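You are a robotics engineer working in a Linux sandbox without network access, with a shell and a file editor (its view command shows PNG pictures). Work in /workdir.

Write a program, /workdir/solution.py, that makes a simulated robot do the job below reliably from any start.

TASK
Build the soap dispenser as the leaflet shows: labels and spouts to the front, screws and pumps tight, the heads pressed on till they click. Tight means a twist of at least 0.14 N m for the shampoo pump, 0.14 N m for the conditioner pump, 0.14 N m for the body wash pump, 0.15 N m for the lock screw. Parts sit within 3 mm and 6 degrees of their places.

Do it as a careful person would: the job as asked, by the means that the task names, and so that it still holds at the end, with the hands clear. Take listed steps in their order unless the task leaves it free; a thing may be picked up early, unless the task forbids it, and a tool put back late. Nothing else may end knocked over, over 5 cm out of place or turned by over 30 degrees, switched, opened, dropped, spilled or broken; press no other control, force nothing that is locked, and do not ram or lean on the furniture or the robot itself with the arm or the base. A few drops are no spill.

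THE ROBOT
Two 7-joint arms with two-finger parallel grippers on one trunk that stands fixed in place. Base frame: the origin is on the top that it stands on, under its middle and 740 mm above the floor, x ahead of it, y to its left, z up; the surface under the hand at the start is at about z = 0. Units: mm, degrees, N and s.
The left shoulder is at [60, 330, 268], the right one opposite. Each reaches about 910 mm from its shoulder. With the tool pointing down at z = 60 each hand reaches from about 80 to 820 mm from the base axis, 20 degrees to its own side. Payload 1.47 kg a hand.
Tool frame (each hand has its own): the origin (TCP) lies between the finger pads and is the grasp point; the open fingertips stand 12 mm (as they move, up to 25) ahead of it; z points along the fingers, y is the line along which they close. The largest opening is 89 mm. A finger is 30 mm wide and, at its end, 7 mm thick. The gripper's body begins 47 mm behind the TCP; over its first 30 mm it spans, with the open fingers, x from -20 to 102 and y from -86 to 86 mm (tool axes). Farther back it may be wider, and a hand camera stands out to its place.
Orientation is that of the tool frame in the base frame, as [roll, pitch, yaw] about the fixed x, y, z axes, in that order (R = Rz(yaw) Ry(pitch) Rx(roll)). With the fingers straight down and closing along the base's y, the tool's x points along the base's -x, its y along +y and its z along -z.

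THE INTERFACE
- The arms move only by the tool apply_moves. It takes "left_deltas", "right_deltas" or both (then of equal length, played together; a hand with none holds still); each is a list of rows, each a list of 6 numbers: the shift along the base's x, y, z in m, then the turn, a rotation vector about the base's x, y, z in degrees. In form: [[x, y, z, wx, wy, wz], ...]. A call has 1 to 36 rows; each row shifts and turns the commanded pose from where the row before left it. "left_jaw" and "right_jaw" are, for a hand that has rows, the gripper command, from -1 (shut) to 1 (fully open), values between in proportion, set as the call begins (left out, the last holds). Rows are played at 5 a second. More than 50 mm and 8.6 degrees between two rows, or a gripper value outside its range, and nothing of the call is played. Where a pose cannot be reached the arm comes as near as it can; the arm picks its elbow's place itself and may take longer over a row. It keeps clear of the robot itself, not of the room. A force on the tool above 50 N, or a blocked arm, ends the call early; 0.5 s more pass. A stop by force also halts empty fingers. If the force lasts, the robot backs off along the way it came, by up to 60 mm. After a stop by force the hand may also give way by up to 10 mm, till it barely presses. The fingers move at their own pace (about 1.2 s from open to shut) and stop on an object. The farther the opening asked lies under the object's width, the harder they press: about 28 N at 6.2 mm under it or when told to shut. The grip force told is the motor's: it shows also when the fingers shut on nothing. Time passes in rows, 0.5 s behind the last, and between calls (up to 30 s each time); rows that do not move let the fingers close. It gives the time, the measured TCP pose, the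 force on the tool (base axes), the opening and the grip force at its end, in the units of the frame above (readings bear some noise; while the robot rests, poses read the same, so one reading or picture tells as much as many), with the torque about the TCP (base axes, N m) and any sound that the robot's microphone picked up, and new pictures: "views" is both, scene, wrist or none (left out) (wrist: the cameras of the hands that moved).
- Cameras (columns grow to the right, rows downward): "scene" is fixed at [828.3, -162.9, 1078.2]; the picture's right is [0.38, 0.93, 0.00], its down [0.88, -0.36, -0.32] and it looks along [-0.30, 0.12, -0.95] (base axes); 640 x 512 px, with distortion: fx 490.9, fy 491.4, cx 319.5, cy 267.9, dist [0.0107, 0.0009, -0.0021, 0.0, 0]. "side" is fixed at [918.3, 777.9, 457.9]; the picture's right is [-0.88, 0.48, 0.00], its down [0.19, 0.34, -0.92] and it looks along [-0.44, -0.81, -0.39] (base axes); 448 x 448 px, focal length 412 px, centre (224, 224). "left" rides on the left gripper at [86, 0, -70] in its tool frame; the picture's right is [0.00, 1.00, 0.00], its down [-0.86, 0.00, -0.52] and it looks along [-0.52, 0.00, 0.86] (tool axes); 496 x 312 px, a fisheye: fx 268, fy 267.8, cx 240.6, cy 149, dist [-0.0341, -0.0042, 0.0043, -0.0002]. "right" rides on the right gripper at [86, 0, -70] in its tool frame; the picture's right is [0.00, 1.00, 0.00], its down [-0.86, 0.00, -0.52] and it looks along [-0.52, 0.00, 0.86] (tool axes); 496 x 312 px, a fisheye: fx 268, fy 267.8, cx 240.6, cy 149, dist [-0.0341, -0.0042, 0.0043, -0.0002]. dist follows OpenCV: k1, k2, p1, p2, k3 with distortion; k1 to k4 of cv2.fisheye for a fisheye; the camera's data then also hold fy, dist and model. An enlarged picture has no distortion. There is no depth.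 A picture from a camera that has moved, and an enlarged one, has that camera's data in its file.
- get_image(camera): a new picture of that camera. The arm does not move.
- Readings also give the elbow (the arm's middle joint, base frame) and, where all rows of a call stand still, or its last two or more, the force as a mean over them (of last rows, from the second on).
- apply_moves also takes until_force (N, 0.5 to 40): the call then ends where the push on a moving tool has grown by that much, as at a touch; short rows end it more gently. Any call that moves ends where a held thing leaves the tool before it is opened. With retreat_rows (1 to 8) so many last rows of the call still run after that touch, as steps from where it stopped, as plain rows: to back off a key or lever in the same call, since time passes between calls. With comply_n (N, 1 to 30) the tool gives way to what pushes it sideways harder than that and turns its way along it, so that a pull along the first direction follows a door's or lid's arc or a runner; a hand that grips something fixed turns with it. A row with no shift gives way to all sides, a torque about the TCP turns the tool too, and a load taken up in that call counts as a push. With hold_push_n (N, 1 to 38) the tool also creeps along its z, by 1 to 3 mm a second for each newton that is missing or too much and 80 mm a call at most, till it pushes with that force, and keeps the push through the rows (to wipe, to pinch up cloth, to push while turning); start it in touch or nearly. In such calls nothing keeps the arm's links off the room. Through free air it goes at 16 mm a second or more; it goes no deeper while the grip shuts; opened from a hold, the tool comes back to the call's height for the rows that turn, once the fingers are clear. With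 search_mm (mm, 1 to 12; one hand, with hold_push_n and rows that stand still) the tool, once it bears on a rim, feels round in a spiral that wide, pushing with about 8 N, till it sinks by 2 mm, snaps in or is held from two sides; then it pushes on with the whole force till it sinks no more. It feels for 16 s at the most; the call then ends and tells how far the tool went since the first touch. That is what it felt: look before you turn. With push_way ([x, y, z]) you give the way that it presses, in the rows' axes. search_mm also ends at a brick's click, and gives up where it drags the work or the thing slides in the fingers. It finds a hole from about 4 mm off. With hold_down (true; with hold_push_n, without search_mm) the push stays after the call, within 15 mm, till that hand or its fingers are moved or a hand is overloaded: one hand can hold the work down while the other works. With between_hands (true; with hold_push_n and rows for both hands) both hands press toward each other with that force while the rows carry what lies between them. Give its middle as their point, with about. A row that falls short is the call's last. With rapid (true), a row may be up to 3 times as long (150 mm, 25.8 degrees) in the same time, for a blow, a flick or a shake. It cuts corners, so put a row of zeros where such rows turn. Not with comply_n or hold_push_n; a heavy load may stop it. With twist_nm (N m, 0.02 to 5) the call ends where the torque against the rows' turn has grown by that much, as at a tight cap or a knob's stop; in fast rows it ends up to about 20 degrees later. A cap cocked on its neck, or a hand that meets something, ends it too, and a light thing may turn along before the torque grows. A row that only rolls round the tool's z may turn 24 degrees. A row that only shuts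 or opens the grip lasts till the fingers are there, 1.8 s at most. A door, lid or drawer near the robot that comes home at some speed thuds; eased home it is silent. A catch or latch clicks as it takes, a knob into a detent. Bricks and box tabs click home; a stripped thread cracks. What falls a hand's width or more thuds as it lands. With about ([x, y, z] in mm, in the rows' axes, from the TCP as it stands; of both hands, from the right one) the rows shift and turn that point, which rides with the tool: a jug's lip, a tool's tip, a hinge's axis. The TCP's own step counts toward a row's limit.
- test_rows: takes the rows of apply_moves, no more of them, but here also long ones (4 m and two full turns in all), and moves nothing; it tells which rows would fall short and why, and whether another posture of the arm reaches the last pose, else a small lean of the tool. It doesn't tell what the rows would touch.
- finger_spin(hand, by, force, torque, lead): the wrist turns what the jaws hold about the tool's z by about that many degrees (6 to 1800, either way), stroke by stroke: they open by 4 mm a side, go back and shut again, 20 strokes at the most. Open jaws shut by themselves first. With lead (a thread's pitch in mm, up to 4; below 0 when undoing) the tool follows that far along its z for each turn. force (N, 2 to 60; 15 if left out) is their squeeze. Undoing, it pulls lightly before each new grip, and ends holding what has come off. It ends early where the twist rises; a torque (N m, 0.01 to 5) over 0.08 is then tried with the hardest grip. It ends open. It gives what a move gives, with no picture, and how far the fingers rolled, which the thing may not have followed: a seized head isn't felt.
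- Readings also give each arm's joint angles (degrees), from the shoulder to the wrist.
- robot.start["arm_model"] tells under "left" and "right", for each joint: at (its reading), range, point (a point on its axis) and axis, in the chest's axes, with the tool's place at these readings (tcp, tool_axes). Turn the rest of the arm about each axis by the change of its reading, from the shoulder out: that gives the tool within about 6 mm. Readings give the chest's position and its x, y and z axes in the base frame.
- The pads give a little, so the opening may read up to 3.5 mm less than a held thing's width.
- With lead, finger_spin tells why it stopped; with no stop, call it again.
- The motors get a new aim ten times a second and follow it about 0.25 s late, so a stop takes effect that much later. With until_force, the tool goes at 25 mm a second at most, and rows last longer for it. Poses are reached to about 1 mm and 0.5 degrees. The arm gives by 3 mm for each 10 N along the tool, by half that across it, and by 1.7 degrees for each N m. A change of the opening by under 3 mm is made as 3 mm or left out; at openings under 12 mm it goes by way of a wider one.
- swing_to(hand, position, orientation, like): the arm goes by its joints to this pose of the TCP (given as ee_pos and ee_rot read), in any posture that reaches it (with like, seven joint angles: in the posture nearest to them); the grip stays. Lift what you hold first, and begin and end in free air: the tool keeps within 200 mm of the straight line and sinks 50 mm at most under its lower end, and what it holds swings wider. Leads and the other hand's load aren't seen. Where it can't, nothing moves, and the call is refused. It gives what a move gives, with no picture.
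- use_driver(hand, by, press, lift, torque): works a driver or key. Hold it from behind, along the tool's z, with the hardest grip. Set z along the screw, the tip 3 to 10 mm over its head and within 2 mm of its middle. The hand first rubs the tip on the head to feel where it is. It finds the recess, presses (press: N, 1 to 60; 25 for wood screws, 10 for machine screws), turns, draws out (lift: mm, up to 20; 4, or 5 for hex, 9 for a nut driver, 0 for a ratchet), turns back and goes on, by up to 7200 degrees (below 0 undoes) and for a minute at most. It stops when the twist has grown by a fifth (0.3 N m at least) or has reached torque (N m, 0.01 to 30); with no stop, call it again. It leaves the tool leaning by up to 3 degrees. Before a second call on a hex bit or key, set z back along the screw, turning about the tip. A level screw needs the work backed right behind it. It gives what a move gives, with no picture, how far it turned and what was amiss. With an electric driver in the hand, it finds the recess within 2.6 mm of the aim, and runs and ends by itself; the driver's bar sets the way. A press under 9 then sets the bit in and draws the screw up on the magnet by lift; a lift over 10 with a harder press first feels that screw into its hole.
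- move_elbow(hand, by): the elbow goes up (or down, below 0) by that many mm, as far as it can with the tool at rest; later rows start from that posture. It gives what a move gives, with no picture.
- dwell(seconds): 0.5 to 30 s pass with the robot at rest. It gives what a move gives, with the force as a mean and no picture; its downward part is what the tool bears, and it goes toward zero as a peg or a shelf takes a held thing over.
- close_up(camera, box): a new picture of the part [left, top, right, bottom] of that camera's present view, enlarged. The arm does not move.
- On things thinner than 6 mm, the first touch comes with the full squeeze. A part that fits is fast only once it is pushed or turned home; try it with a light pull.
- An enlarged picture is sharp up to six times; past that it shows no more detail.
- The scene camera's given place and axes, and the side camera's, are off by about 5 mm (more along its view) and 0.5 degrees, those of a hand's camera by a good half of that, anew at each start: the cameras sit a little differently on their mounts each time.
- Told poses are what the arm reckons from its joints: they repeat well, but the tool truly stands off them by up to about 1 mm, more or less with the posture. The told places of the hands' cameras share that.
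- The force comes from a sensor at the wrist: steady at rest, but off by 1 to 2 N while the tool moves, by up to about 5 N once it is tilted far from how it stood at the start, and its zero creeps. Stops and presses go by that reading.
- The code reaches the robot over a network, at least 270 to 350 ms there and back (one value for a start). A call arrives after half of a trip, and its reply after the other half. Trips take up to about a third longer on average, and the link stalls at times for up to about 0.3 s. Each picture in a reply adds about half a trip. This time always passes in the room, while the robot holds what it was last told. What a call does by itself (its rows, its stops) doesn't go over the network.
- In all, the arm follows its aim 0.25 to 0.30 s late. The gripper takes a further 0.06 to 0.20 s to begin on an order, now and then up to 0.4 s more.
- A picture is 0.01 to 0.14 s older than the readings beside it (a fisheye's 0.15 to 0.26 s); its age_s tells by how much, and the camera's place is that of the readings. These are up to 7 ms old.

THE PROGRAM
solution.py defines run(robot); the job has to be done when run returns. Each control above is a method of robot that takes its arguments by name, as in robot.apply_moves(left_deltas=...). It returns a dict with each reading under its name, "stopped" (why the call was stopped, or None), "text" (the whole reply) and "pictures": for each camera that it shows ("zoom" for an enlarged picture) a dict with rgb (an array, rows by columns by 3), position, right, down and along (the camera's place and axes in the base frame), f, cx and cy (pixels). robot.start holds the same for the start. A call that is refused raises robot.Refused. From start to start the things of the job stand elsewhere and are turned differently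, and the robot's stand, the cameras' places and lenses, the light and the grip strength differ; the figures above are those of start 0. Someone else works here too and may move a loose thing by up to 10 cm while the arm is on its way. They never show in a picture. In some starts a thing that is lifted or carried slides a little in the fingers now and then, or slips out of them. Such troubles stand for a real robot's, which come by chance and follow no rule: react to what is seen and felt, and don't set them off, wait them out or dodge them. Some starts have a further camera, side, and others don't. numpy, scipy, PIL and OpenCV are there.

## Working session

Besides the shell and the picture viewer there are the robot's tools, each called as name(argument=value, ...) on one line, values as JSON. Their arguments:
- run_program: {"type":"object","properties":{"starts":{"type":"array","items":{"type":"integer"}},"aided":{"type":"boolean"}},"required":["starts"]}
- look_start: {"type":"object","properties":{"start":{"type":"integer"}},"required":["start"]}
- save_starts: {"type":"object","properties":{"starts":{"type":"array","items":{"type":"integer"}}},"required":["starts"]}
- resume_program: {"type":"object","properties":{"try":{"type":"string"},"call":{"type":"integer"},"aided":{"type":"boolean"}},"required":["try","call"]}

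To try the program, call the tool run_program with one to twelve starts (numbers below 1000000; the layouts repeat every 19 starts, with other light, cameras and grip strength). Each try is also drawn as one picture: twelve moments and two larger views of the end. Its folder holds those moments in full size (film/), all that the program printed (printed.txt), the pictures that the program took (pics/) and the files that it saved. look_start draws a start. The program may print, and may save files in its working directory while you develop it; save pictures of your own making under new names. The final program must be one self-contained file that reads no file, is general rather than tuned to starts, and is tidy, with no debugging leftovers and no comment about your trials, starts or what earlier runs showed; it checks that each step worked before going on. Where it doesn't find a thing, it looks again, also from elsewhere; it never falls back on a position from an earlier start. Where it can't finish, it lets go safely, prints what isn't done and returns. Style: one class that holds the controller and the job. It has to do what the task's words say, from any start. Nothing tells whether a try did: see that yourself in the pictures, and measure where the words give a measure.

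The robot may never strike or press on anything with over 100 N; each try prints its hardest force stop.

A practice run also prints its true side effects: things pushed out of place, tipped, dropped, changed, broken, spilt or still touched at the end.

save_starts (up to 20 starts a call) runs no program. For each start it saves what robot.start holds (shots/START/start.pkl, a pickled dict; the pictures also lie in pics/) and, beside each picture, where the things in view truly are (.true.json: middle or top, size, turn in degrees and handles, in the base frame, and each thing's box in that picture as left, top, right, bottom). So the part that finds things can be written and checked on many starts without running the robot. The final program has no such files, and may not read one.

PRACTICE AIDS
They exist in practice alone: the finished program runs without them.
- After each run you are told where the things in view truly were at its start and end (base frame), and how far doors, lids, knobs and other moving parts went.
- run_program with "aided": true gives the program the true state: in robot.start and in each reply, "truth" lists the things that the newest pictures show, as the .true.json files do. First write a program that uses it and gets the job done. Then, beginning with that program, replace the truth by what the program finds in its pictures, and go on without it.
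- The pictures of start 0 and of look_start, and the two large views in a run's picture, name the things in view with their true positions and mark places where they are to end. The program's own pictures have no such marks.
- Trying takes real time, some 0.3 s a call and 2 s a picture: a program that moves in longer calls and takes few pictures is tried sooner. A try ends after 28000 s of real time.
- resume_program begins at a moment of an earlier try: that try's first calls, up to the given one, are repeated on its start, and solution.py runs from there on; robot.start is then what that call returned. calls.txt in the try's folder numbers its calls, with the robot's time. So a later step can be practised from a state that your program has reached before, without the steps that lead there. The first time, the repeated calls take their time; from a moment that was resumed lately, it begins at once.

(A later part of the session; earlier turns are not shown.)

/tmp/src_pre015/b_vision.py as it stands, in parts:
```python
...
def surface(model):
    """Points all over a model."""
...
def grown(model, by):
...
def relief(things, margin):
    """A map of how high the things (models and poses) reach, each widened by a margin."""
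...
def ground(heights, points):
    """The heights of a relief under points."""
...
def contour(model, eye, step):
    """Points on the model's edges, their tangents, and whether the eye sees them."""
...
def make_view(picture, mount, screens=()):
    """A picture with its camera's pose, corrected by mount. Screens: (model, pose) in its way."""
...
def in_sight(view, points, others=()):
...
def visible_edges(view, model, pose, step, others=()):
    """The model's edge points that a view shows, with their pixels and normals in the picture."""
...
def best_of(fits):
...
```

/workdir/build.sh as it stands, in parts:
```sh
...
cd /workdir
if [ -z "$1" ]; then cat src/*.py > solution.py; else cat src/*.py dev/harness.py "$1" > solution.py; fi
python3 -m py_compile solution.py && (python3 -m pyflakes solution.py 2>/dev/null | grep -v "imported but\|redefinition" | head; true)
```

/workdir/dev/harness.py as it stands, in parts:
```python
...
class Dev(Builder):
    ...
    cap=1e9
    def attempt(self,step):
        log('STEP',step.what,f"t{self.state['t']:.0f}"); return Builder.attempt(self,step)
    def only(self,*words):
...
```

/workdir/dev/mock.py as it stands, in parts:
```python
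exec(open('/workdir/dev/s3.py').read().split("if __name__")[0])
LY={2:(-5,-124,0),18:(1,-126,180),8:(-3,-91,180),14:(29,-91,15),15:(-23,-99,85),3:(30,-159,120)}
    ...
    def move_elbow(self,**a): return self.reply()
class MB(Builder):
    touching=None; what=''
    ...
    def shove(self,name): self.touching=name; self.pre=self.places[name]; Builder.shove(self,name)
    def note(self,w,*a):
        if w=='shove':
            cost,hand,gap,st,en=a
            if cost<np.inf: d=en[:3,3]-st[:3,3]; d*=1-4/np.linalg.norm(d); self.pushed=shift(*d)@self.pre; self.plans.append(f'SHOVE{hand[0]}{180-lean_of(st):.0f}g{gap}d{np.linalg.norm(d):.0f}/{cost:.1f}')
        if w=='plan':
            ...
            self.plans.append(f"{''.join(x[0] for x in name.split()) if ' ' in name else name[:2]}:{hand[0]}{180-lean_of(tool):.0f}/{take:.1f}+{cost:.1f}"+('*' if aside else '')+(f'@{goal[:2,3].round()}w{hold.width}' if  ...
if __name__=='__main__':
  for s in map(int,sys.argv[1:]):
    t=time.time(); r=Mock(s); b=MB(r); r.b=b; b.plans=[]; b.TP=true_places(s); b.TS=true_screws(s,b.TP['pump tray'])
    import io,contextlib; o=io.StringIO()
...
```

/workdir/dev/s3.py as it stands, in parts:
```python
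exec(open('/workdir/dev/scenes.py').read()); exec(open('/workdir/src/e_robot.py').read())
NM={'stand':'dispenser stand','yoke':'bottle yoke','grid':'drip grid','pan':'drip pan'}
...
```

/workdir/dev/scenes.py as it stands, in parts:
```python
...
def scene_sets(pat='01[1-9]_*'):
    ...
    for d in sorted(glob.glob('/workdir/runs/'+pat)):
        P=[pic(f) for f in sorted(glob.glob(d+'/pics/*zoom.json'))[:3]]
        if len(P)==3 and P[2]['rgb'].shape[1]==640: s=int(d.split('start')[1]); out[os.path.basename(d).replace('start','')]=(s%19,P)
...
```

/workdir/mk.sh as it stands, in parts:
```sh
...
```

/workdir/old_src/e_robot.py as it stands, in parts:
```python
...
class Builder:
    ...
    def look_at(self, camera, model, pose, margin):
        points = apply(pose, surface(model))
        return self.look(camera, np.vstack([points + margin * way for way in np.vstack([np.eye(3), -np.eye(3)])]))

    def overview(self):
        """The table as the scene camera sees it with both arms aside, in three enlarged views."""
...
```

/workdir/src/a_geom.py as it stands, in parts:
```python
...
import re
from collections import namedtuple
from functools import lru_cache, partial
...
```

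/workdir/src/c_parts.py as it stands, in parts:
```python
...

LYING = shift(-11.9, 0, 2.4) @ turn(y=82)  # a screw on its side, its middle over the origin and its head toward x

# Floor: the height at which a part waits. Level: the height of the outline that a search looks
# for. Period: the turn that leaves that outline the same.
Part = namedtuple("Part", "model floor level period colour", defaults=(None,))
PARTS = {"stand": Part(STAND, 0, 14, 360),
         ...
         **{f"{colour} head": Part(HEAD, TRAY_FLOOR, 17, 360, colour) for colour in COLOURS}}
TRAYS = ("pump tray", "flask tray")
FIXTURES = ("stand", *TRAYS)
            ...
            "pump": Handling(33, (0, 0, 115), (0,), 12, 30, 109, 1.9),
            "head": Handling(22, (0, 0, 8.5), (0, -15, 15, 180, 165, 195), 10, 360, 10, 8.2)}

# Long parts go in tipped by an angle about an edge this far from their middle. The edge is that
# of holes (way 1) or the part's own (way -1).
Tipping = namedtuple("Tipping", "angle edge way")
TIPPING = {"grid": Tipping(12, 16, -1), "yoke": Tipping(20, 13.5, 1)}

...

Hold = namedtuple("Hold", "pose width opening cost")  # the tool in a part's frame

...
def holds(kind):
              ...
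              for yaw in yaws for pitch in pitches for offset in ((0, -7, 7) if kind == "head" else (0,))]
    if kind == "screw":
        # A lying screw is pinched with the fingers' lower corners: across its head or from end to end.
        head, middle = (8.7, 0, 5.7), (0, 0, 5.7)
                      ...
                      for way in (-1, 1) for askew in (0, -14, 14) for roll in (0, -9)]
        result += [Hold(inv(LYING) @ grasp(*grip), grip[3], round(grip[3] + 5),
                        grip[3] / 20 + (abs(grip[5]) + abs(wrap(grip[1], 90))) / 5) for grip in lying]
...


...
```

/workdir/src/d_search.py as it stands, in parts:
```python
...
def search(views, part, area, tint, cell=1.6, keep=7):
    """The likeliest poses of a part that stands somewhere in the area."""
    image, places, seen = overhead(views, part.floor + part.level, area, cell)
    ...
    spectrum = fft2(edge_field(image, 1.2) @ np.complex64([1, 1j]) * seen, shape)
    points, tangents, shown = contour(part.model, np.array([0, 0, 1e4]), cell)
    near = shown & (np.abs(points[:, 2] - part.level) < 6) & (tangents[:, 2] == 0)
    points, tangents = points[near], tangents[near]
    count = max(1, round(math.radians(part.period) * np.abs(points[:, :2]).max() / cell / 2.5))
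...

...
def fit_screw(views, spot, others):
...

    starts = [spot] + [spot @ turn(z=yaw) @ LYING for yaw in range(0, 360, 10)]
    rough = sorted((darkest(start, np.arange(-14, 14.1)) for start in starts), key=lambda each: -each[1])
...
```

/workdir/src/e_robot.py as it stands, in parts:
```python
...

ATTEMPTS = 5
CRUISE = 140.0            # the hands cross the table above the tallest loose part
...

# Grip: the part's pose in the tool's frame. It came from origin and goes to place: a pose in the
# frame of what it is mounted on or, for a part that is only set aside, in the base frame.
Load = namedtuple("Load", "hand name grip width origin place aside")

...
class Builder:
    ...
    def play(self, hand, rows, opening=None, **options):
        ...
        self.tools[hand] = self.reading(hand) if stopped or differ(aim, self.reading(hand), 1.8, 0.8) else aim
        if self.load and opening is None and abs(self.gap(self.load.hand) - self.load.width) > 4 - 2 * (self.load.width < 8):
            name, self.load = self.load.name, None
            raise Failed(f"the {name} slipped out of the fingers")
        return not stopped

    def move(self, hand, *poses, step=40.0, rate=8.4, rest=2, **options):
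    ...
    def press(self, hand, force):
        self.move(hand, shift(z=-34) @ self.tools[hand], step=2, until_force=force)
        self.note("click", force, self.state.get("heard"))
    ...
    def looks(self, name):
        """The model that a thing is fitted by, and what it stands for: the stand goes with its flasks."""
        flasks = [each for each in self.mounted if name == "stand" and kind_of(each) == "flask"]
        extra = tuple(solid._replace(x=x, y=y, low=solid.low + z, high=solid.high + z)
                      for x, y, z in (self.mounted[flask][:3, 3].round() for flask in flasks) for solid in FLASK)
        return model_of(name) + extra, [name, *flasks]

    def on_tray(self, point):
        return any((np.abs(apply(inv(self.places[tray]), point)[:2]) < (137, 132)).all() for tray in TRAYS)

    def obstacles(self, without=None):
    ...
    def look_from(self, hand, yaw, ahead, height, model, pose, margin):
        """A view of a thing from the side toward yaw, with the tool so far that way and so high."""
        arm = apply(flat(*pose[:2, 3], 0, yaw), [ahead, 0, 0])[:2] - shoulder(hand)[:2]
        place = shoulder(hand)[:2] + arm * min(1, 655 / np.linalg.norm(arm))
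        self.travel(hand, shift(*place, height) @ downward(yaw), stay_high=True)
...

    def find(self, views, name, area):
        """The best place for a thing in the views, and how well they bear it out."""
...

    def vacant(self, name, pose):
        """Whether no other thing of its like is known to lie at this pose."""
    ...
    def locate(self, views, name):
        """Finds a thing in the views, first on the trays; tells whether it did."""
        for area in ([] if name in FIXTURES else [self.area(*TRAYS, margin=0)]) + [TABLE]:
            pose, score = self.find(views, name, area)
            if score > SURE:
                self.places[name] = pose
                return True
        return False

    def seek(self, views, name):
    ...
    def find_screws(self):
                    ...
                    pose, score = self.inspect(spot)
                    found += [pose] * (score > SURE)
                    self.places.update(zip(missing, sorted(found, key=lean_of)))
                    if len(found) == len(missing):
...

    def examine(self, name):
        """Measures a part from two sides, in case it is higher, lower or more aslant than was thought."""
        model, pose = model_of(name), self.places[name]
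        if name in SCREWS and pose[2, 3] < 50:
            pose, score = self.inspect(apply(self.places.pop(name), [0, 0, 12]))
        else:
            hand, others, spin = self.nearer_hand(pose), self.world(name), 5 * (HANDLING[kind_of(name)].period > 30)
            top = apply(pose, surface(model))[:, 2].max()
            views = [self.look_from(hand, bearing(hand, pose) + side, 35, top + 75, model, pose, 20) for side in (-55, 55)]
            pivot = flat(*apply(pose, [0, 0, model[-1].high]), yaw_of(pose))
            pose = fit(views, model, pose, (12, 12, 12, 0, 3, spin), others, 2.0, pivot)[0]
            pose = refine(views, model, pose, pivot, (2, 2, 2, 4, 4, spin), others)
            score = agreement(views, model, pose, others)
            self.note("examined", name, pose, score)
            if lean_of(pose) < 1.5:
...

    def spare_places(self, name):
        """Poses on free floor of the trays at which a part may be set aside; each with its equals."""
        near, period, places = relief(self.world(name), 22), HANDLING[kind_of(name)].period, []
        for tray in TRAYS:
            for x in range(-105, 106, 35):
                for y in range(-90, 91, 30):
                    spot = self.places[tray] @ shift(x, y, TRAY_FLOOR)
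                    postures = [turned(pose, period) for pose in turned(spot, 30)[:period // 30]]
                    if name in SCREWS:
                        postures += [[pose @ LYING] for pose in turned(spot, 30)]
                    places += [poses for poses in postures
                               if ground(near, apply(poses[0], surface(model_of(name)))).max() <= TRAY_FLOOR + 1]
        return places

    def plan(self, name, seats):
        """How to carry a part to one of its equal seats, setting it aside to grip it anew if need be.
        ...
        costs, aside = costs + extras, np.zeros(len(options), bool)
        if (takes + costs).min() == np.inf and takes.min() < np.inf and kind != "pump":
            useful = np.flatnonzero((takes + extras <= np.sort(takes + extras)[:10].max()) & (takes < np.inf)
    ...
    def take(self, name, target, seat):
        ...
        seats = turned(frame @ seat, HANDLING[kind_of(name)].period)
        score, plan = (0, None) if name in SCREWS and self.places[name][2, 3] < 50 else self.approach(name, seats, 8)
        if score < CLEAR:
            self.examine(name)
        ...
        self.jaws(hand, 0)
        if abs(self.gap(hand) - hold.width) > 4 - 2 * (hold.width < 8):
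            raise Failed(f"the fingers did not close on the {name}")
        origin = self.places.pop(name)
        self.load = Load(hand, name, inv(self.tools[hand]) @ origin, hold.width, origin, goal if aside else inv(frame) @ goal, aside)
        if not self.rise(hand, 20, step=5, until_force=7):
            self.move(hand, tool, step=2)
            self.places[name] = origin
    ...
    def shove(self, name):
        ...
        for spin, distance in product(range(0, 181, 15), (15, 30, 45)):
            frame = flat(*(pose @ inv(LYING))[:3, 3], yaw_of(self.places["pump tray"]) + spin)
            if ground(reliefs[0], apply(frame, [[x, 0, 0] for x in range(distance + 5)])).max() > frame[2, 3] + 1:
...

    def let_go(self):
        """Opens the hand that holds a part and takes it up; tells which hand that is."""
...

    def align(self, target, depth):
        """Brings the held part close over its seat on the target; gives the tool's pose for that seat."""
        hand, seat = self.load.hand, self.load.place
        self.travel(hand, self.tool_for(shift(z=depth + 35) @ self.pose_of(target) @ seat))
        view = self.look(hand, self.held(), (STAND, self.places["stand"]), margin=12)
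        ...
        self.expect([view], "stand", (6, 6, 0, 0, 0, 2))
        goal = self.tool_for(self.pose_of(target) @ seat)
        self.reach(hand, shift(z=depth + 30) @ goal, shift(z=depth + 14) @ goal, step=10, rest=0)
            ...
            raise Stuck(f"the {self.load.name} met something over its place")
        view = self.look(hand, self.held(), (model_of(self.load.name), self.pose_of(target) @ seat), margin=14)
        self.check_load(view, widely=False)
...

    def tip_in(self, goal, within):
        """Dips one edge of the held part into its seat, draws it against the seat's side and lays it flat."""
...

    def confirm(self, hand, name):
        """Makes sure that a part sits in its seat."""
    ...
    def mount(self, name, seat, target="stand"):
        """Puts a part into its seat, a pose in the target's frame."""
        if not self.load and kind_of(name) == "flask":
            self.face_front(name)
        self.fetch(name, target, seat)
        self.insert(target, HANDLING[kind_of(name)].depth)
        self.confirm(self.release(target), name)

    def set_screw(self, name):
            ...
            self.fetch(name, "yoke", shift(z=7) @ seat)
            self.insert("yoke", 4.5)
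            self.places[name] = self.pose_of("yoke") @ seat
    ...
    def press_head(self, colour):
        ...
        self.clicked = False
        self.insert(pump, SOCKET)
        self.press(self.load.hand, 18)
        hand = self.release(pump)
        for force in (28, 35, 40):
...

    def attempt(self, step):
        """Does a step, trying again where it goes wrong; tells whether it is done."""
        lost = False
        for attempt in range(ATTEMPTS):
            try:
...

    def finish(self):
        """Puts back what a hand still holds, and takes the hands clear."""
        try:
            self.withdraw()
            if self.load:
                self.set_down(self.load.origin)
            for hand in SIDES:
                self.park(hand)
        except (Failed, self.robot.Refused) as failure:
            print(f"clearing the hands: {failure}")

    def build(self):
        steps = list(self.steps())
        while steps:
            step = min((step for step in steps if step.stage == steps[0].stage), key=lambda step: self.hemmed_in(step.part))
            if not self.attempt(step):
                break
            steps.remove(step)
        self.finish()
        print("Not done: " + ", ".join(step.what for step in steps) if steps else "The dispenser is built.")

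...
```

```bash
cd /workdir && cp -r src /tmp/src_015 && python3 - <<'E'
import re
def sub(f,a,b,n=1):
    s=open(f).read(); assert s.count(a)>=1,(f,a); assert n==0 or s.count(a)==n,(f,a,s.count(a)); open(f,'w').write(s.replace(a,b))
C,D,R='src/c_parts.py','src/d_search.py','src/e_robot.py'
sub(C,'''LYING = shift(-11.9, 0, 2.4) @ turn(y=82)  # a screw on its side, its middle over the origin and its head toward x
''','''# Parts on their sides, with their tops toward x and their bulk over the origin.
LYING = {"screw": shift(-11.9, 0, 2.4) @ turn(y=82), "flask": shift(-52.7, 0, 22.9) @ turn(y=90),
         "pump": shift(-113, 0, 8) @ turn(y=86)}
''')
sub(C,'''Part = namedtuple("Part", "model floor level period colour", defaults=(None,))''','''Part = namedtuple("Part", "model floor level period colour posture", defaults=(None, np.eye(4)))''')
sub(C,'''TRAYS = ("pump tray"''','''FALLEN = {f"{colour} {kind}": Part(model, TRAY_FLOOR, level, 360, colour, LYING[kind])
          for colour in COLOURS for kind, model, level in (("flask", FLASK, 42), ("pump", PUMP, 16))}
TRAYS = ("pump tray"''')
sub(C,'''(0, -15, 15, 180, 165, 195), 10, 360, 10, 8.2)}''','''(0, -15, 15, 180, 165, 195), 10, 360, 10, 1)}''')
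sub(C,'''# Long parts go in tipped by an angle about an edge this far from their middle. The edge is that
# of holes (way 1) or the part's own (way -1).
Tipping = namedtuple("Tipping", "angle edge way")
TIPPING = {"grid": Tipping(12, 16, -1), "yoke": Tipping(20, 13.5, 1)}''','''# Long parts go in tipped by an angle about an edge this far from their middle. The edge is that
# of holes (way 1) or the part's own (way -1). With a slope, the end so far from the middle goes first.
Tipping = namedtuple("Tipping", "angle edge way slope end")
TIPPING = {"grid": Tipping(12, 16, -1, 4, 81), "yoke": Tipping(20, 13.5, 1, 0, 0)}''')
sub(C,'''Hold = namedtuple("Hold", "pose width opening cost")  # the tool in a part's frame''','''Hold = namedtuple("Hold", "pose width opening cost")  # the pose is the tool's in a part's frame''')
sub(C,'''    if kind == "screw":
        # A lying''','''    if kind in ("flask", "pump"):  # aslant to lift it from its side, or square to turn it round on the floor
        result += [Hold(grasp(np.add(point, (-raised, 0, 0)), yaw, pitch * way, width), width, opening_for(width), 0)
                   for yaw, way in ((0, 1), (180, -1)) for pitch in (38, 45, 52, 75, 90) for raised in (2, 8)]
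    if kind == "screw":
        # A lying''')
sub(C,'Hold(inv(LYING) @ grasp(*grip)','Hold(inv(LYING[kind]) @ grasp(*grip)')
sub(D,'''    """The likeliest poses of a part that stands somewhere in the area."""''','''    """The likeliest places, as level poses on its floor, of a part that is somewhere in the area."""''')
sub(D,'''    points, tangents, shown = contour(part.model, np.array([0, 0, 1e4]), cell)
    near = shown & (np.abs(points[:, 2] - part.level) < 6) & (tangents[:, 2] == 0)
''','''    points, tangents, shown = contour(part.model, apply(inv(part.posture), [0, 0, 1e4]), cell)
    points, tangents = apply(part.posture, points), tangents @ part.posture[:3, :3].T
    near = shown & (np.abs(points[:, 2] - part.level) < 6) & (np.abs(tangents[:, 2]) < 0.2)
''')
sub(D,'spot @ turn(z=yaw) @ LYING for','spot @ turn(z=yaw) @ LYING["screw"] for')

# ---- controller
sub(R,'from collections import namedtuple','',0) if False else None
sub('src/a_geom.py','from collections import namedtuple','from collections import Counter, namedtuple')
sub(R,'ATTEMPTS = 5','ATTEMPTS, ROUNDS = 3, 3  # tries of a step in a row, and how often it comes up')
sub(R,'''# Grip: the part's pose in the tool's frame. It came from origin and goes to place: a pose in the
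# frame of what it is mounted on or, for a part that is only set aside, in the base frame.
Load = namedtuple("Load", "hand name grip width origin place aside")''','''# Grip: the part's pose in the tool's frame. It came from origin and goes to place: a pose in the
# frame of the target that it is mounted on or, with no target, a pose at which it is set aside.
Load = namedtuple("Load", "hand name grip width origin target place")''')
sub(R,'''        if self.load and opening is None and abs(self.gap(self.load.hand) - self.load.width) > 4 - 2 * (self.load.width < 8):
            name, self.load = self.load.name, None
            raise Failed(f"the {name} slipped out of the fingers")
        return not stopped
''','''        if self.load and opening is None and not self.grips(self.load.hand, self.load.width):
            name, near = self.load.name, apart(self.held()[1], self.destination()) < 20
            self.places[name], self.load = self.destination() if near else self.load.origin, None
            raise Failed(f"the {name} slipped out of the fingers")
        return not stopped

    def grips(self, hand, width):
        return abs(self.gap(hand) - width) <= (2 if width < 8 else 4)
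''')
sub(R,'''        self.move(hand, shift(z=-34) @ self.tools[hand], step=2, until_force=force)''','''        self.move(hand, shift(z=-34) @ self.tools[hand], step=1.2, until_force=force)''')
sub(R,'''        """The model that a thing is fitted by, and what it stands for: the stand goes with its flasks."""
        flasks = [each for each in self.mounted if name == "stand" and kind_of(each) == "flask"]
        extra = tuple(solid._replace(x=x, y=y, low=solid.low + z, high=solid.high + z)
                      for x, y, z in (self.mounted[flask][:3, 3].round() for flask in flasks) for solid in FLASK)
        return model_of(name) + extra, [name, *flasks]
''','''        """The model that a thing is fitted by, and what it stands for: the stand goes with its large parts."""
        parts = [part for part in self.mounted if name == "stand" and kind_of(part) in ("flask", "yoke")]
        model = model_of(name)
        for part in parts:
            x, y, z = self.mounted[part][:3, 3].round(1)
            model += tuple(solid._replace(x=solid.x + x, y=solid.y + y, low=solid.low + z, high=solid.high + z)
                           for solid in model_of(part))
        return model, [name, *parts]
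''')
s=open(R).read()
a=s.index('    def find(self, views, name, area):'); b=s.index('    def vacant(')
s=s[:a]+'''    def find(self, views, name, part, area):
        """The best place for a thing in the views, and how well they bear it out."""
        model, frames, fits = self.looks(name)[0], search(views, part, area, self.tint), []
        if name in TRAYS or not upright(part.posture):
            frames = [frame for each in frames[:3] for frame in turned(each, 90 if name in TRAYS else 180)]
        frames = [flat(*frame[:2, 3], part.floor * self.on_tray(frame[:3, 3]), yaw_of(frame)) for frame in frames]
        if name in self.places and upright(self.places[name]) == upright(part.posture):
            frames.append(self.places[name] @ inv(part.posture))
        for frame in frames:
            if name in FIXTURES:
                pose, score = fit(views, model, frame, (4, 4, 9, 0, 0, 1.5), step=2.0)
                pose = flat(*pose[:2, 3], 0, yaw_of(pose))
            elif upright(part.posture):
                pose, score = fit(views, model, frame, (4.5, 4.5, 0, 0, 0, 4 * bool(part.period)), step=1.5)
            else:
                pose, score = fit(views, model, frame @ part.posture, (6, 6, 0, 0, 6, 5), step=1.5, pivot=frame)
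            if part.colour:
                score *= min(1, colour_share(views, part, pose, self.tint) / 0.3)
            fits.append((pose, score * self.vacant(name, pose)))
        self.note("find", name, fits)
        return best_of(fits)

'''+s[b:]
open(R,'w').write(s)
sub(R,'''        return any((np.abs(apply(inv(self.places[tray]), point)[:2]) < (137, 132)).all() for tray in TRAYS)''','''        return any((np.abs(apply(inv(self.places[tray]), point)[:2]) < (137, 132)).all()
                   for tray in TRAYS if tray in self.places)''')
sub(R,'''        for area in ([] if name in FIXTURES else [self.area(*TRAYS, margin=0)]) + [TABLE]:
            pose, score = self.find(views, name, area)
            if score > SURE:
                self.places[name] = pose
                return True
        return False
''','''        searches = [] if name in FIXTURES else [(PARTS[name], self.area(*TRAYS, margin=0))]
        searches += [(parts[name], TABLE) for parts in (PARTS, FALLEN) if name in parts]
        pose, score = None, 0
        for part, area in searches:
            if score < CLEAR:
                pose, score = best_of([(pose, score), self.find(views, name, part, area)])
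        if score > SURE:
            self.places[name] = pose
        return score > SURE
''')
sub(R,'''                    found += [pose] * (score > SURE)
                    self.places''','''                    if score > SURE:
                        found.append(pose)
                    self.places''')
sub(R,'''            hand, others, spin = self.nearer_hand(pose), self.world(name), 5 * (HANDLING[kind_of(name)].period > 30)
            top = apply(pose, surface(model))[:, 2].max()
            views = [self.look_from(hand, bearing(hand, pose) + side, 35, top + 75, model, pose, 20) for side in (-55, 55)]
            pivot = flat(*apply(pose, [0, 0, model[-1].high]), yaw_of(pose))
            pose = fit(views, model, pose, (12, 12, 12, 0, 3, spin), others, 2.0, pivot)[0]
            pose = refine(views, model, pose, pivot, (2, 2, 2, 4, 4, spin), others)
            score = agreement(views, model, pose, others)
''','''            pose, score = self.view_round(name, pose)
''')
sub(R,'''        model, pose = model_of(name), self.places[name]
        if name in SCREWS and pose[2, 3] < 50:''','''        pose = self.places[name]
        if name in SCREWS and pose[2, 3] < 50:''')
sub(R,'''    def examine(self, name):''','''    def view_round(self, name, pose):
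        """A part's pose near this one as seen from two sides, and how well it is borne out."""
        model, others, is_round = model_of(name), self.world(name), HANDLING[kind_of(name)].period == 30
        if upright(pose):
            pivot = flat(*apply(pose, [0, 0, model[-1].high]), yaw_of(pose))
            tilt, spin, slack, rolls = 3, 5 * (not is_round), 4, [0]
        else:
            pivot = flat(*apply(pose @ inv(LYING[kind_of(name)]), [0, 0, 20]), heading(pose[:, 2]))
            tilt, spin, slack, rolls = 6, 5, 4 * (not is_round), [0] if is_round else [0, -12, 12]
        hand, top = self.nearer_hand(pivot), apply(pose, surface(model))[:, 2].max()
        sight = (grown(model, 20), inv(pivot) @ pose)
        views = [self.look_from(hand, bearing(hand, pivot) + side, 35, top + 75, model, pose, 20) for side in (-55, 55)]
        poses = [fit(views, model, pose @ turn(z=roll), (12, 12, 12, 0, tilt, spin), others, 2.0, pivot)[0] for roll in rolls]
        poses = [refine(views, model, each, pivot, (2, 2, 2, slack, 4, spin), others) for each in poses]
        return best_of((each, agreement(views, model, each, others)) for each in poses)

    def examine(self, name):''')
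sub(R,'''        sight = (grown(model, 20), inv(pivot) @ pose)
''','')
sub(R,'''        arm = apply(flat(*pose[:2, 3], 0, yaw), [ahead, 0, 0])[:2] - shoulder(hand)[:2]
''','''        points = apply(pose, surface(model))
        middle = (points.min(0) + points.max(0)) / 2
        arm = apply(flat(*middle, yaw), [ahead, 0, 0])[:2] - shoulder(hand)[:2]
''')
s=open(R).read()
a=s.index('    def spare_places(self, name):'); b=s.index('    def plan(')
s=s[:a]+'''    def spare_places(self, name):
        """Poses on free floor in and between the trays at which a part may be set aside; each with its equals."""
        kind, near, places = kind_of(name), relief(self.world(name), 22), []
        period = HANDLING[kind].period
        for x, y in product(*(np.arange(low, high, 38) for low, high in self.area(*TRAYS, margin=-35))):
            spot = shift(x, y, TRAY_FLOOR * self.on_tray((x, y, 0)))
            postures = [turned(pose, period) for pose in turned(spot, 30)[:period // 30] if kind != "pump"]
            if not upright(self.places[name]) or name in SCREWS:
                postures += [[pose @ LYING[kind]] for pose in turned(spot, 30)]
            places += [poses for poses in postures
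                       if ground(near, apply(poses[0], surface(model_of(name)))).max() <= spot[2, 3] + 1]
        return places

'''+s[b:]
open(R,'w').write(s)
sub(R,'''        if (takes + costs).min() == np.inf and takes.min() < np.inf and kind != "pump":''','''        if kind == "flask":  # only a standing one shows its label
            costs[[lean_of(hold.pose) < 150 for _, hold in options]] = np.inf
        if (takes + costs).min() == np.inf and takes.min() < np.inf:''')
sub(R,'''        score, plan = (0, None) if name in SCREWS and self.places[name][2, 3] < 50 else self.approach(name, seats, 8)
''','''        stray = not upright(self.places[name]) or name in SCREWS and self.places[name][2, 3] < 50
        score, plan = (0, None) if stray else self.approach(name, seats, 8)
''')
sub(R,'''        if abs(self.gap(hand) - hold.width) > 4 - 2 * (hold.width < 8):''','''        if not self.grips(hand, hold.width):''')
sub(R,'''        self.load = Load(hand, name, inv(self.tools[hand]) @ origin, hold.width, origin, goal if aside else inv(frame) @ goal, aside)
''','''        self.load = Load(hand, name, inv(self.tools[hand]) @ origin, hold.width, origin,
                         *((None, goal) if aside else (target, inv(frame) @ goal)))
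''')
sub(R,'(pose @ inv(LYING))[:3, 3]','(pose @ inv(LYING["screw"]))[:3, 3]')
sub(R,'''    def let_go(self):''','''    def destination(self):
        return self.pose_of(self.load.target) @ self.load.place if self.load.target else self.load.place

    def let_go(self):''')
sub(R,'''    def align(self, target, depth):
        """Brings the held part close over its seat on the target; gives the tool's pose for that seat."""
        hand, seat = self.load.hand, self.load.place
        self.travel(hand, self.tool_for(shift(z=depth + 35) @ self.pose_of(target) @ seat))''','''    def align(self, depth):
        """Brings the held part close over its seat; gives the tool's pose for that seat."""
        hand, target = self.load.hand, self.load.target
        self.travel(hand, self.tool_for(shift(z=depth + 35) @ self.destination()))''')
sub(R,'self.tool_for(self.pose_of(target) @ seat)','self.tool_for(self.destination())',2)
sub(R,'(model_of(self.load.name), self.pose_of(target) @ seat)','(model_of(self.load.name), self.destination())')
s=open(R).read()
a=s.index('    def tip_in('); b=s.index('    def confirm(')
s=s[:a]+'''    def slip_on(self, goal, drop):
        """Feels how high a held head stands beside its socket, then for where it drops lower than that."""
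        rim = self.peck(self.load.hand, goal, (0, 5.5, 0), 0)
        self.note("rim", round(rim, 1))
        self.rise(self.load.hand, 3, step=3)
        return self.peck_in(goal, rim - drop)

    def draw_in(self, push, force, hinge, tilt):
        """Draws the held part against a side of its seat and tilts it about a hinge in its own frame."""
        hand = self.load.hand
        self.move(hand, shift(*push) @ self.tools[hand], step=1.0, until_force=force)
        level = stepped(self.tools[hand], self.held()[1] @ hinge, (0, 0, 0, *tilt))
        return any(self.move(hand, level, rate=2, until_force=4) for _ in range(2))

    def tip_in(self, goal, within):
        """Dips one edge or corner of the held part into its seat, draws it against the sides and lays it flat."""
        hand, name, grip, width = self.load[:4]
        (angle, edge, way, slope, end), reliefs = TIPPING[name], self.reliefs()
        rim = goal @ grip @ shift(z=HANDLING[name].depth)
        lengthwise, crosswise = rim[:3, 0], rim[:3, 1]

        def tipped(side, along, height):
            return self.tool_for(rim @ shift(end + along - slope, side * (edge + 4 * way), height)
                                 @ turn(x=-side * angle) @ turn(y=slope) @ shift(-end, -side * edge))

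        def effort(side):
            tool = tipped(side, 0, 4)
            return (min(strain(hand, tool, round(width), 5, reliefs), 50)
                    + np.linalg.norm(arm_line(hand, tool)[0] - shoulder(hand)) / 200)

        side = min((-1, 1), key=effort)
        corner = shift(end, side * edge)
        for along, past in ((0, 2.7), (-1.3, 3.3), (1.3, 3.3), (-2.6, 4), (2.6, 4), (0, 4.5)):
            self.move(hand, tipped(side, along, 4), step=3)
            short = self.lower(hand, tipped(side, along, -4.5), 3, step=1.0, beyond=0)
            self.note("dipped", name, side, along, round(short, 1))
            inside = short < 2.3
            if inside and slope:
                inside = self.draw_in((slope + past - along) * lengthwise, 2.5, corner, (0, -slope, 0))
                along = (self.held()[1] - rim)[:3, 3] @ lengthwise - 0.5
            if inside and self.draw_in(-side * way * (4 + past) * crosswise, 8, corner, (side * angle, 0, 0)):
                short = self.lower(hand, shift(*along * lengthwise) @ goal, 5)
                self.note("short", name, np.array([along, 0.0]), round(short, 1))
                if short < within:
                    return True
            self.rise(hand, rim[2, 3] + 3 - apply(self.held()[1], surface(model_of(name)))[:, 2].min(), step=3)
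        return False

    def insert(self, depth):
        """Brings the held part into its seat, which it enters by this depth."""
        kind = kind_of(self.load.name)
        way_in = {"grid": self.tip_in, "yoke": self.tip_in, "flask": self.rub_in, "head": self.slip_on}.get(kind, self.peck_in)
        if not way_in(self.align(depth), HANDLING[kind].within):
            raise Stuck(f"the {self.load.name} does not go into its place")

    def fetch(self, name, target, seat):
        """Gets a part into a hand in a grip that takes it to its seat."""
        for _ in range(5):
            if not self.load:
                if kind_of(name) == "flask" and upright(self.places[name]):
                    self.face_front(name)
                self.take(name, target, seat)
            if self.load.target:
                return
            self.set_down(self.load.place)
        raise Failed(f"the {name} does not come into the right grip")

    def release(self):
        """Leaves the held part in its seat; tells which hand held it."""
        self.mounted[self.load.name] = inv(self.places["stand"]) @ self.destination()
        return self.let_go()

'''+s[b:]
open(R,'w').write(s)
sub(R,'''        if not self.load and kind_of(name) == "flask":
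            self.face_front(name)
        self.fetch(name, target, seat)
        self.insert(target, HANDLING[kind_of(name)].depth)
        self.confirm(self.release(target), name)''','''        self.fetch(name, target, seat)
        self.insert(HANDLING[kind_of(name)].depth)
        self.confirm(self.release(), name)''')
sub(R,'self.insert("yoke", 4.5)','self.insert(4.5)')
sub(R,'self.insert(pump, SOCKET)','self.insert(SOCKET)')
sub(R,'self.release(pump)','self.release()')
sub(R,'''    def finish(self):
        """Puts back what a hand still holds, and takes the hands clear."""
        try:
            self.withdraw()
            if self.load:
                self.set_down(self.load.origin)
            for hand in SIDES:
                self.park(hand)
        except (Failed, self.robot.Refused) as failure:
            print(f"clearing the hands: {failure}")

    def build(self):
        steps = list(self.steps())
        while steps:
            step = min((step for step in steps if step.stage == steps[0].stage), key=lambda step: self.hemmed_in(step.part))
            if not self.attempt(step):
                break
            steps.remove(step)
        self.finish()
''','''    def clear(self):
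        """Puts back what a hand still holds, and takes the hands aside."""
        try:
            self.withdraw()
            if self.load:
                self.set_down(self.load.origin)
            for hand in SIDES:
                self.park(hand)
        except (Failed, self.robot.Refused) as failure:
            print(f"clearing the hands: {failure}")

    def build(self):
        steps, failures = list(self.steps()), Counter()
        while steps:
            step = min((step for step in steps if step.stage == steps[0].stage),
                       key=lambda step: (failures[step.what], self.hemmed_in(step.part)))
            if failures[step.what] == ROUNDS:
                break
            if self.attempt(step, lost=failures[step.what] > 0):
                steps.remove(step)
                continue
            failures[step.what] += 1
            self.clear()
            if self.load:
                break
        self.clear()
''')
sub(R,'''    def attempt(self, step):
        """Does a step, trying again where it goes wrong; tells whether it is done."""
        lost = False
''','''    def attempt(self, step, lost):
        """Does a step, trying again where it goes wrong; tells whether it is done."""
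''')
E
grep -n "def set_down" -A12 src/e_robot.py; grep -l towel shots/*/pics/*.true.json | head -2; grep -n "LYING" dev/*.py | cut -c1-120
```

```text
626:    def set_down(self, place):
627-        """Stands or lays the held part on a free place."""
628-        hand, name = self.load[:2]
629-        self.travel(hand, self.tool_for(shift(z=40) @ place))
630-        self.check_load(self.look(hand, self.held(), margin=15), widely=True)
631-        self.reach(hand, self.tool_for(shift(z=8) @ place), step=10, rest=0)
632-        if self.lower(hand, self.tool_for(place), 2.5, step=1.0, beyond=4) > 3:
633-            raise Failed(f"the {name} met something as it was set down")
634-        self.places[name] = place
635-        self.let_go()
636-
637-    def align(self, depth):
638-        """Brings the held part close over its seat; gives the tool's pose for that seat."""
dev/mc.py:8:  P=A@flat(x,y,fl,rng.uniform(0,360))@LYING; n='second screw'
dev/mock.py:7:            a=LY[s]; out.append(A@flat(a[0],a[1],4 if a[1]>-140 else 0,a[2])@LYING)
```

```bash
cd /workdir && python3 - <<'E'
def sub(f,a,b,n=1):
    s=open(f).read(); assert s.count(a)==n,(f,a,s.count(a)); open(f,'w').write(s.replace(a,b))
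R='src/e_robot.py'
sub(R,'''            if score < CLEAR:
                pose, score = best_of([(pose, score), self.find(views, name, part, area)])
''','''            if score < CLEAR and (found := self.find(views, name, part, area))[1] > score + 0.04:
                pose, score = found
''')
M='dev/mock.py'
sub(M,'@LYING)','@LYING["screw"])')
s=open(M).read()
a=s.index('class MB(Builder):'); b=s.index("    def note(self,w,*a):")
s=s[:a]+'''def fit(views,model,pose,*a,**k): return pose,np.float64(.9)
def refine(views,model,pose,*a,**k): return pose
def agreement(*a,**k): return .9
def dark_spots(views,area,near,others,tint): return np.array([apply(p,[0,0,12]) for p in B.TS if p[2,3]<50]+[[500,300,17.]])
def fit_screw(views,spot,others):
    p=min(B.TS,key=lambda p:apart(p@shift(z=12),spot)); return p,np.float64(.8 if apart(p@shift(z=12),spot)<16 else .2)
def shows_label(view,pose): return not differ(pose,B.TP[B.touching],5,10)
def colour_share(*a): return 1.
def search(views,part,area,tint):
    n=[k for k in PARTS if PARTS[k].model==part.model and PARTS[k].colour==part.colour][0]; p=B.TP[n]
    return [p@inv(part.posture)] if upright(p)==upright(part.posture) else [shift(1,1)]
class MB(Builder):
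    touching=None; what=''; drops={}
    def look(self,*a,**k): self.robot.pics+=1; self.robot.t+=.6; return {}
    def survey(self):
        self.overview(); self.places.update(self.TP)
        for hand in SIDES:
            stand=self.places['stand']
            for spin,height in((-115,175),(-40,215),(40,165),(115,190)): self.look_from(hand,bearing(hand,stand)+spin,40,height,STAND,stand,10)
    def find(self,views,name,part,area):
        Builder.find(self,views,name,part,area); p=self.TP[name]
        return p,np.float64(.8 if upright(p)==upright(part.posture) else .3)
    def face_front(self,name): self.touching=name; Builder.face_front(self,name)
    def take(self,name,*a):
        self.touching=name; Builder.take(self,name,*a)
        if name in SCREWS: self.TS=[p for p in self.TS if apart(p,self.load.origin)>5]
        if name in self.drops:
            self.TP[name]=self.drops.pop(name)(self,name); self.robot.st[self.load.hand+'_finger_gap']=0.; self.rise(self.load.hand,10)
    def set_down(self,place):
        name=self.load.name; Builder.set_down(self,place); self.TP[name]=place
        if name in SCREWS: self.TS.append(place)
    def tighten(self,name,*a): self.touching=name; Builder.tighten(self,name,*a)
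    def peck(self,hand,goal,spot,lift):
        r=Builder.peck(self,hand,goal,spot,lift); return r+12 if spot[1]==5.5 else r+8*('head' in self.load.name)
    def attempt(self,st,lost): self.what=st.what; return Builder.attempt(self,st,lost)
    def shove(self,name): self.touching=name; self.pre=self.places[name]; Builder.shove(self,name)
'''+s[b:]
s=s.replace("self.pushed=shift(*d)@self.pre;","self.TS=[shift(*d)@p if apart(p,self.pre)<3 else p for p in self.TS];")
s=s.replace("b=MB(r); r.b=b;","B=b=MB(r); r.b=b; b.drops={n:fallen for n in os.environ.get('DROP','').split(',') if n};")
s=s.replace("if __name__=='__main__':\n  for s",'''rng=np.random.default_rng(int(os.environ.get('SEED',0)))
def fallen(b,name):
    R=relief(b.world(name),2)
    while True:
        x,y=b.places['stand'][:2,3]+rng.uniform(-1,1,2)*(150,330); z=4*b.on_tray((x,y,0)); p=flat(x,y,z,rng.uniform(0,360))@LYING[kind_of(name)]
        if x>b.places['stand'][0,3]-110 and ground(R,apply(p,surface(model_of(name)))).max()<=z+.5: b.plans.append(f'DROP{x:.0f},{y:.0f},{heading(p[:,2]):.0f}/9'); return p
if __name__=='__main__':
  for s''')
open(M,'w').write(s)
H='dev/harness.py'
sub(H,'''    def attempt(self,step):
        log('STEP',step.what,f"t{self.state['t']:.0f}"); return Builder.attempt(self,step)''','''    def attempt(self,step,lost):
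        log('STEP',step.what,f"t{self.state['t']:.0f}"); return Builder.attempt(self,step,lost)''')
E
./mk.sh
```

```text
0 t1374 calls305 pics109 j7 140 far576 low -0.5 yoke  
1 t1393 calls308 pics109 j7 154 far609 low -0.5 yoke  
2 t1479 calls338 pics119 j7 138 far577 low -3.3 second screw  SHOVEl15g28d44/1.5 ss:l0/0.0+28.4*@[561. 204.]w24 ss:l52/5.1+1.9
3 t1461 calls334 pics117 j7 157 far598 low -4.0 second screw  ss:l9/0.1+29.7*@[567. -24.]w9.8 ss:r52/4.3+1.9
4 t1384 calls306 pics109 j7 155 far564 low -0.5 yoke  
5 t1419 calls308 pics109 j7 153 far597 low -0.5 yoke  
6 t1388 calls306 pics109 j7 143 far585 low -0.5 yoke  
7 t1417 calls310 pics109 j7 152 far628 low -0.5 yoke  
8 t1453 calls334 pics117 j7 142 far592 low -3.3 second screw  ss:l0/0.0+27.6*@[554. 348.]w24 ss:l52/4.4+1.9
9 t1408 calls311 pics109 j7 158 far608 low -0.5 yoke  
10 t1432 calls308 pics109 j7 141 far638 low -0.5 yoke  
11 t1394 calls307 pics109 j7 141 far619 low -0.5 yoke  
12 t1410 calls309 pics109 j7 139 far601 low -0.5 yoke  
13 t1398 calls307 pics109 j7 142 far621 low -0.5 yoke  
14 t1514 calls345 pics119 j7 139 far529 low -3.3 second screw  SHOVEl30g28d44/4.2 ss:l0/0.0+29.3*@[ 317. -160.]w24 ss:r52/4.7+1.9
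15 t1506 calls341 pics117 j7 141 far640 low -3.3 second screw  ss:l0/0.2+28.3*@[567.  32.]w24 ss:r52/4.7+1.9 oh:l10/0.2+3.3
16 t1420 calls318 pics111 j7 140 far602 low -0.5 orange head  oh:l0/0.0+21.2*@[562. 375.]w22 gh:l10/0.2+3.8
17 t1437 calls320 pics111 j7 152 far611 low -0.5 green head  gh:l0/0.0+20.9*@[423. 197.]w22 bh:l10/0.2+3.7
18 t1509 calls346 pics121 j7 143 far638 low -5.0 second screw  SHOVEl21g28d44/2.4 SHOVEl21g28d29/0.7 ss:l0/0.2+28.1*@[ 425. -204.]w9.8 ss:r52/4.5+1.9
```

```bash
cd /workdir && export OMP_NUM_THREADS=1; (DROP="orange flask,blue flask,green pump" SEED=1 timeout 560 python3 dev/mock.py 0 1 4 5 7 > /tmp/o0 2>&1 & DROP="orange flask,green flask,orange pump,blue pump" SEED=2 timeout 560 python3 dev/mock.py 9 10 11 12 13 > /tmp/o1 2>&1; wait); cat /tmp/o0 /tmp/o1 | sed -E 's/the [a-z]+ [a-z]+: the [a-z]+ [a-z]+ slipped out of the fingers//g' | cut -c1-520
```

```text
0    t1598 calls382 pics137 j7 140 far607 low -0.5 yoke  DROP395,-72,114/9 bf:r38/2.5+24.5*@[ 399. -123.]w46 DROP564,112,155/9 gp:l4/0.0+26.6*@[645.   7.]w33 gp:l34/1.9+4.5
1    t1632 calls387 pics138 j7 154 far611 low -0.5 yoke  DROP641,-164,92/9 bf:r38/2.6+25.1*@[ 415. -111.]w46 DROP631,-60,106/9 gp:r34/2.5+4.3
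4    t1621 calls384 pics141 j7 155 far555 low -0.5 yoke  DROP498,151,-172/9 bf:l0/0.0+48.4*@[317.  97.]w46 bf:l45/3.3+23.5*@[363. 123.]w46 DROP419,195,10/9 gp:l41/2.7+3.2
5    t1655 calls389 pics141 j7 153 far627 low -0.5 yoke  DROP618,-42,-59/9 bf:r45/3.9+23.9*@[358.   8.]w46 DROP612,84,-149/9 gp:l4/0.1+27.1*@[ 358. -105.]w33 gp:r41/2.7+3.2
7    t1668 calls390 pics141 j7 152 far628 low -0.5 yoke  DROP402,107,142/9 bf:r0/0.3+46.8*@[394. 104.]w46 bf:l45/3.2+23.4*@[371.  66.]w46 DROP567,268,-85/9 gp:l41/2.9+3.2
9    t1493 calls340 pics159 j7 158 far616 low -0.5 yoke  DROP666,127,146/9 gf:l38/2.3+25.0*@[431. 156.]w46 DROP706,-4,115/9 op:l98/inf+1.7 op:l98/inf+1.7 DROP519,162,31/9 bp:l41/2.7+3.2 op:l98/inf+1.7 op:l98/inf+1.7 op:l98/inf+1.7 op:l98/inf+1.7 op:l98/inf+1.7 op:l98/inf+1.7
10    t1681 calls388 pics142 j7 149 far638 low -0.5 yoke  DROP699,-235,93/9 gf:r38/3.2+25.1*@[ 461. -219.]w46 DROP693,-311,-174/9 op:r41/2.7+3.7 DROP628,170,40/9 bp:l34/3.1+4.3
11    t1695 calls410 pics149 j7 141 far672 low -0.5 yoke  DROP613,-206,-108/9 gf:r45/3.3+23.7*@[501. -66.]w46 DROP681,-6,-118/9 op:r41/2.7+3.9 DROP609,-59,4/9 bp:r4/0.0+26.4*@[ 441. -199.]w33 bp:r41/2.7+3.2
12    t1740 calls423 pics151 j7 139 far615 low -0.5 yoke  DROP643,79,-24/9 gf:l0/0.0+48.0*@[ 409. -120.]w46 gf:r45/3.3+23.6*@[ 424. -120.]w46 DROP608,-232,-20/9 op:r4/0.0+26.2*@[ 440. -253.]w33 op:r41/2.8+3.2 DROP580,-141,-27/9 bp:r34/2.4+4.3
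13    t1794 calls434 pics155 j7 142 far621 low -0.5 yoke  DROP637,164,-19/9 gf:l0/0.0+47.6*@[366. -37.]w46 gf:l38/2.4+24.5*@[419. -37.]w46 DROP548,167,-166/9 op:l4/0.0+27.6*@[571. 418.]w33 op:l34/2.2+4.3 DROP587,-166,122/9 bp:r34/2.5+4.3
```

```bash
cd /workdir && export OMP_NUM_THREADS=1; ls runs/015_start93/pics | grep json | tr '\n' ' ' | cut -c1-900; cat > /tmp/f2.py <<'E'
exec(open('/workdir/dev/s3.py').read().split("if __name__")[0])
d='/workdir/runs/015_start93/pics/'
Z=[f for f in sorted(glob.glob(d+'*zoom.json')) if 'true' not in f]
P=[pic(f) for f in Z]; S=[(f,p) for f,p in zip(Z,P) if p['rgb'].shape[1]==640]
print([os.path.basename(f)[:3] for f,p in S])
V=[make_view(p,np.eye(4)) for f,p in S[4:7]]
b=Builder.__new__(Builder); b.places={}; b.mounted={}; b.load=None; b.tint=None; b.mounts={}
def note(w,name,*f):
    if w=='find': 
        g=sorted(f[0],key=lambda x:-x[1]); print(name,g[0][0][:3,3].round(),round(lean_of(g[0][0])),round(heading(g[0][0][:,2])),np.round([x[1] for x in g[:5]],2))
b.note=note
[b.locate(V,n) for n in FIXTURES]; b.calibrate('scene',FIXTURES,[V],9); b.tint=table_tint(V,b.places['stand'])
for n in ('orange flask',): t=time.time(); b.locate(V,n); print(time.time()-t)
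for n in FALLEN: b.find(V,n,FALLEN[n],TABLE)
v=max(V,key=lambda v:in_sight(v,apply(b.places['orange flask'],surface(FLASK))).sum())
pts,px,n=visible_edges(v,FLASK,b.places['orange flask'],2); im=v['rgb'][...,::-1].astype(np.uint8).copy()
for p in px: cv2.circle(im,tuple(int(x) for x in p),1,(0,255,0),-1)
cv2.imwrite('/tmp/m.jpg',im)
E
python3 /tmp/f2.py
```

```text
000_left.json 000_right.json 000_scene.json 000_side.json 007_zoom.json 008_zoom.json 009_zoom.json 012_zoom.json 014_zoom.json 017_left.json 019_zoom.json 024_zoom.json 026_zoom.json 029_zoom.json 033_zoom.json 036_zoom.json 044_zoom.json 048_zoom.json 054_zoom.json 060_zoom.json 069_left.json 072_zoom.json 082_zoom.json 085_zoom.json 089_zoom.json 097_zoom.json 101_zoom.json 102_zoom.json 103_zoom.json 106_right.json 108_right.json 110_right.json 114_left.json 116_left.json 117_zoom.json 121_zoom.json 122_zoom.json 123_zoom.json 126_right.json 128_right.json 130_right.json 133_left.json 136_left.json 137_zoom.json 139_zoom.json 
['007', '008', '009', '097', '101', '102', '103', '117', '121', '122', '123', '137', '139']
stand [545.  78.   0.] 0 0 [0.83 0.76 0.65 0.55 0.55]
pump tray [536. 400.   0.] 0 0 [0.85 0.6  0.55 0.55 0.52]
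flask tray [ 537. -228.    0.] 0 0 [0.67 0.67 0.46 0.46 0.  ]
orange flask [ 632. -135.    4.] 0 0 [0.43 0.33 0.3  0.27 0.27]
orange flask [ 632. -135.    4.] 0 0 [0.44 0.29 0.28 0.27 0.23]
orange flask [406. 513.  24.] 87 -91 [0.52 0.52 0.48 0.21 0.17]
4.796383857727051
orange flask [406. 513.  24.] 86 -91 [0.52 0.52 0.52 0.48 0.21]
orange pump [ 667. -209.    7.] 84 89 [0.54 0.51 0.43 0.3  0.29]
green flask [ 460. -267.   30.] 93 -108 [0.31 0.01 0.   0.   0.  ]
green pump [ 536. -355.   23.] 92 -178 [0.48 0.47 0.39 0.31 0.27]
blue flask [439. -87.  22.] 84 -88 [0.52 0.43 0.4  0.38 0.29]
blue pump [ 405. -154.   14.] 87 -90 [0.51 0.43 0.36 0.34 0.3 ]
```

```bash
cd /workdir && python3 mont.py /tmp/m2.jpg 2 1 /tmp/m.jpg runs/015_start93/pics/101_zoom.png
```

```text
(no output)
```

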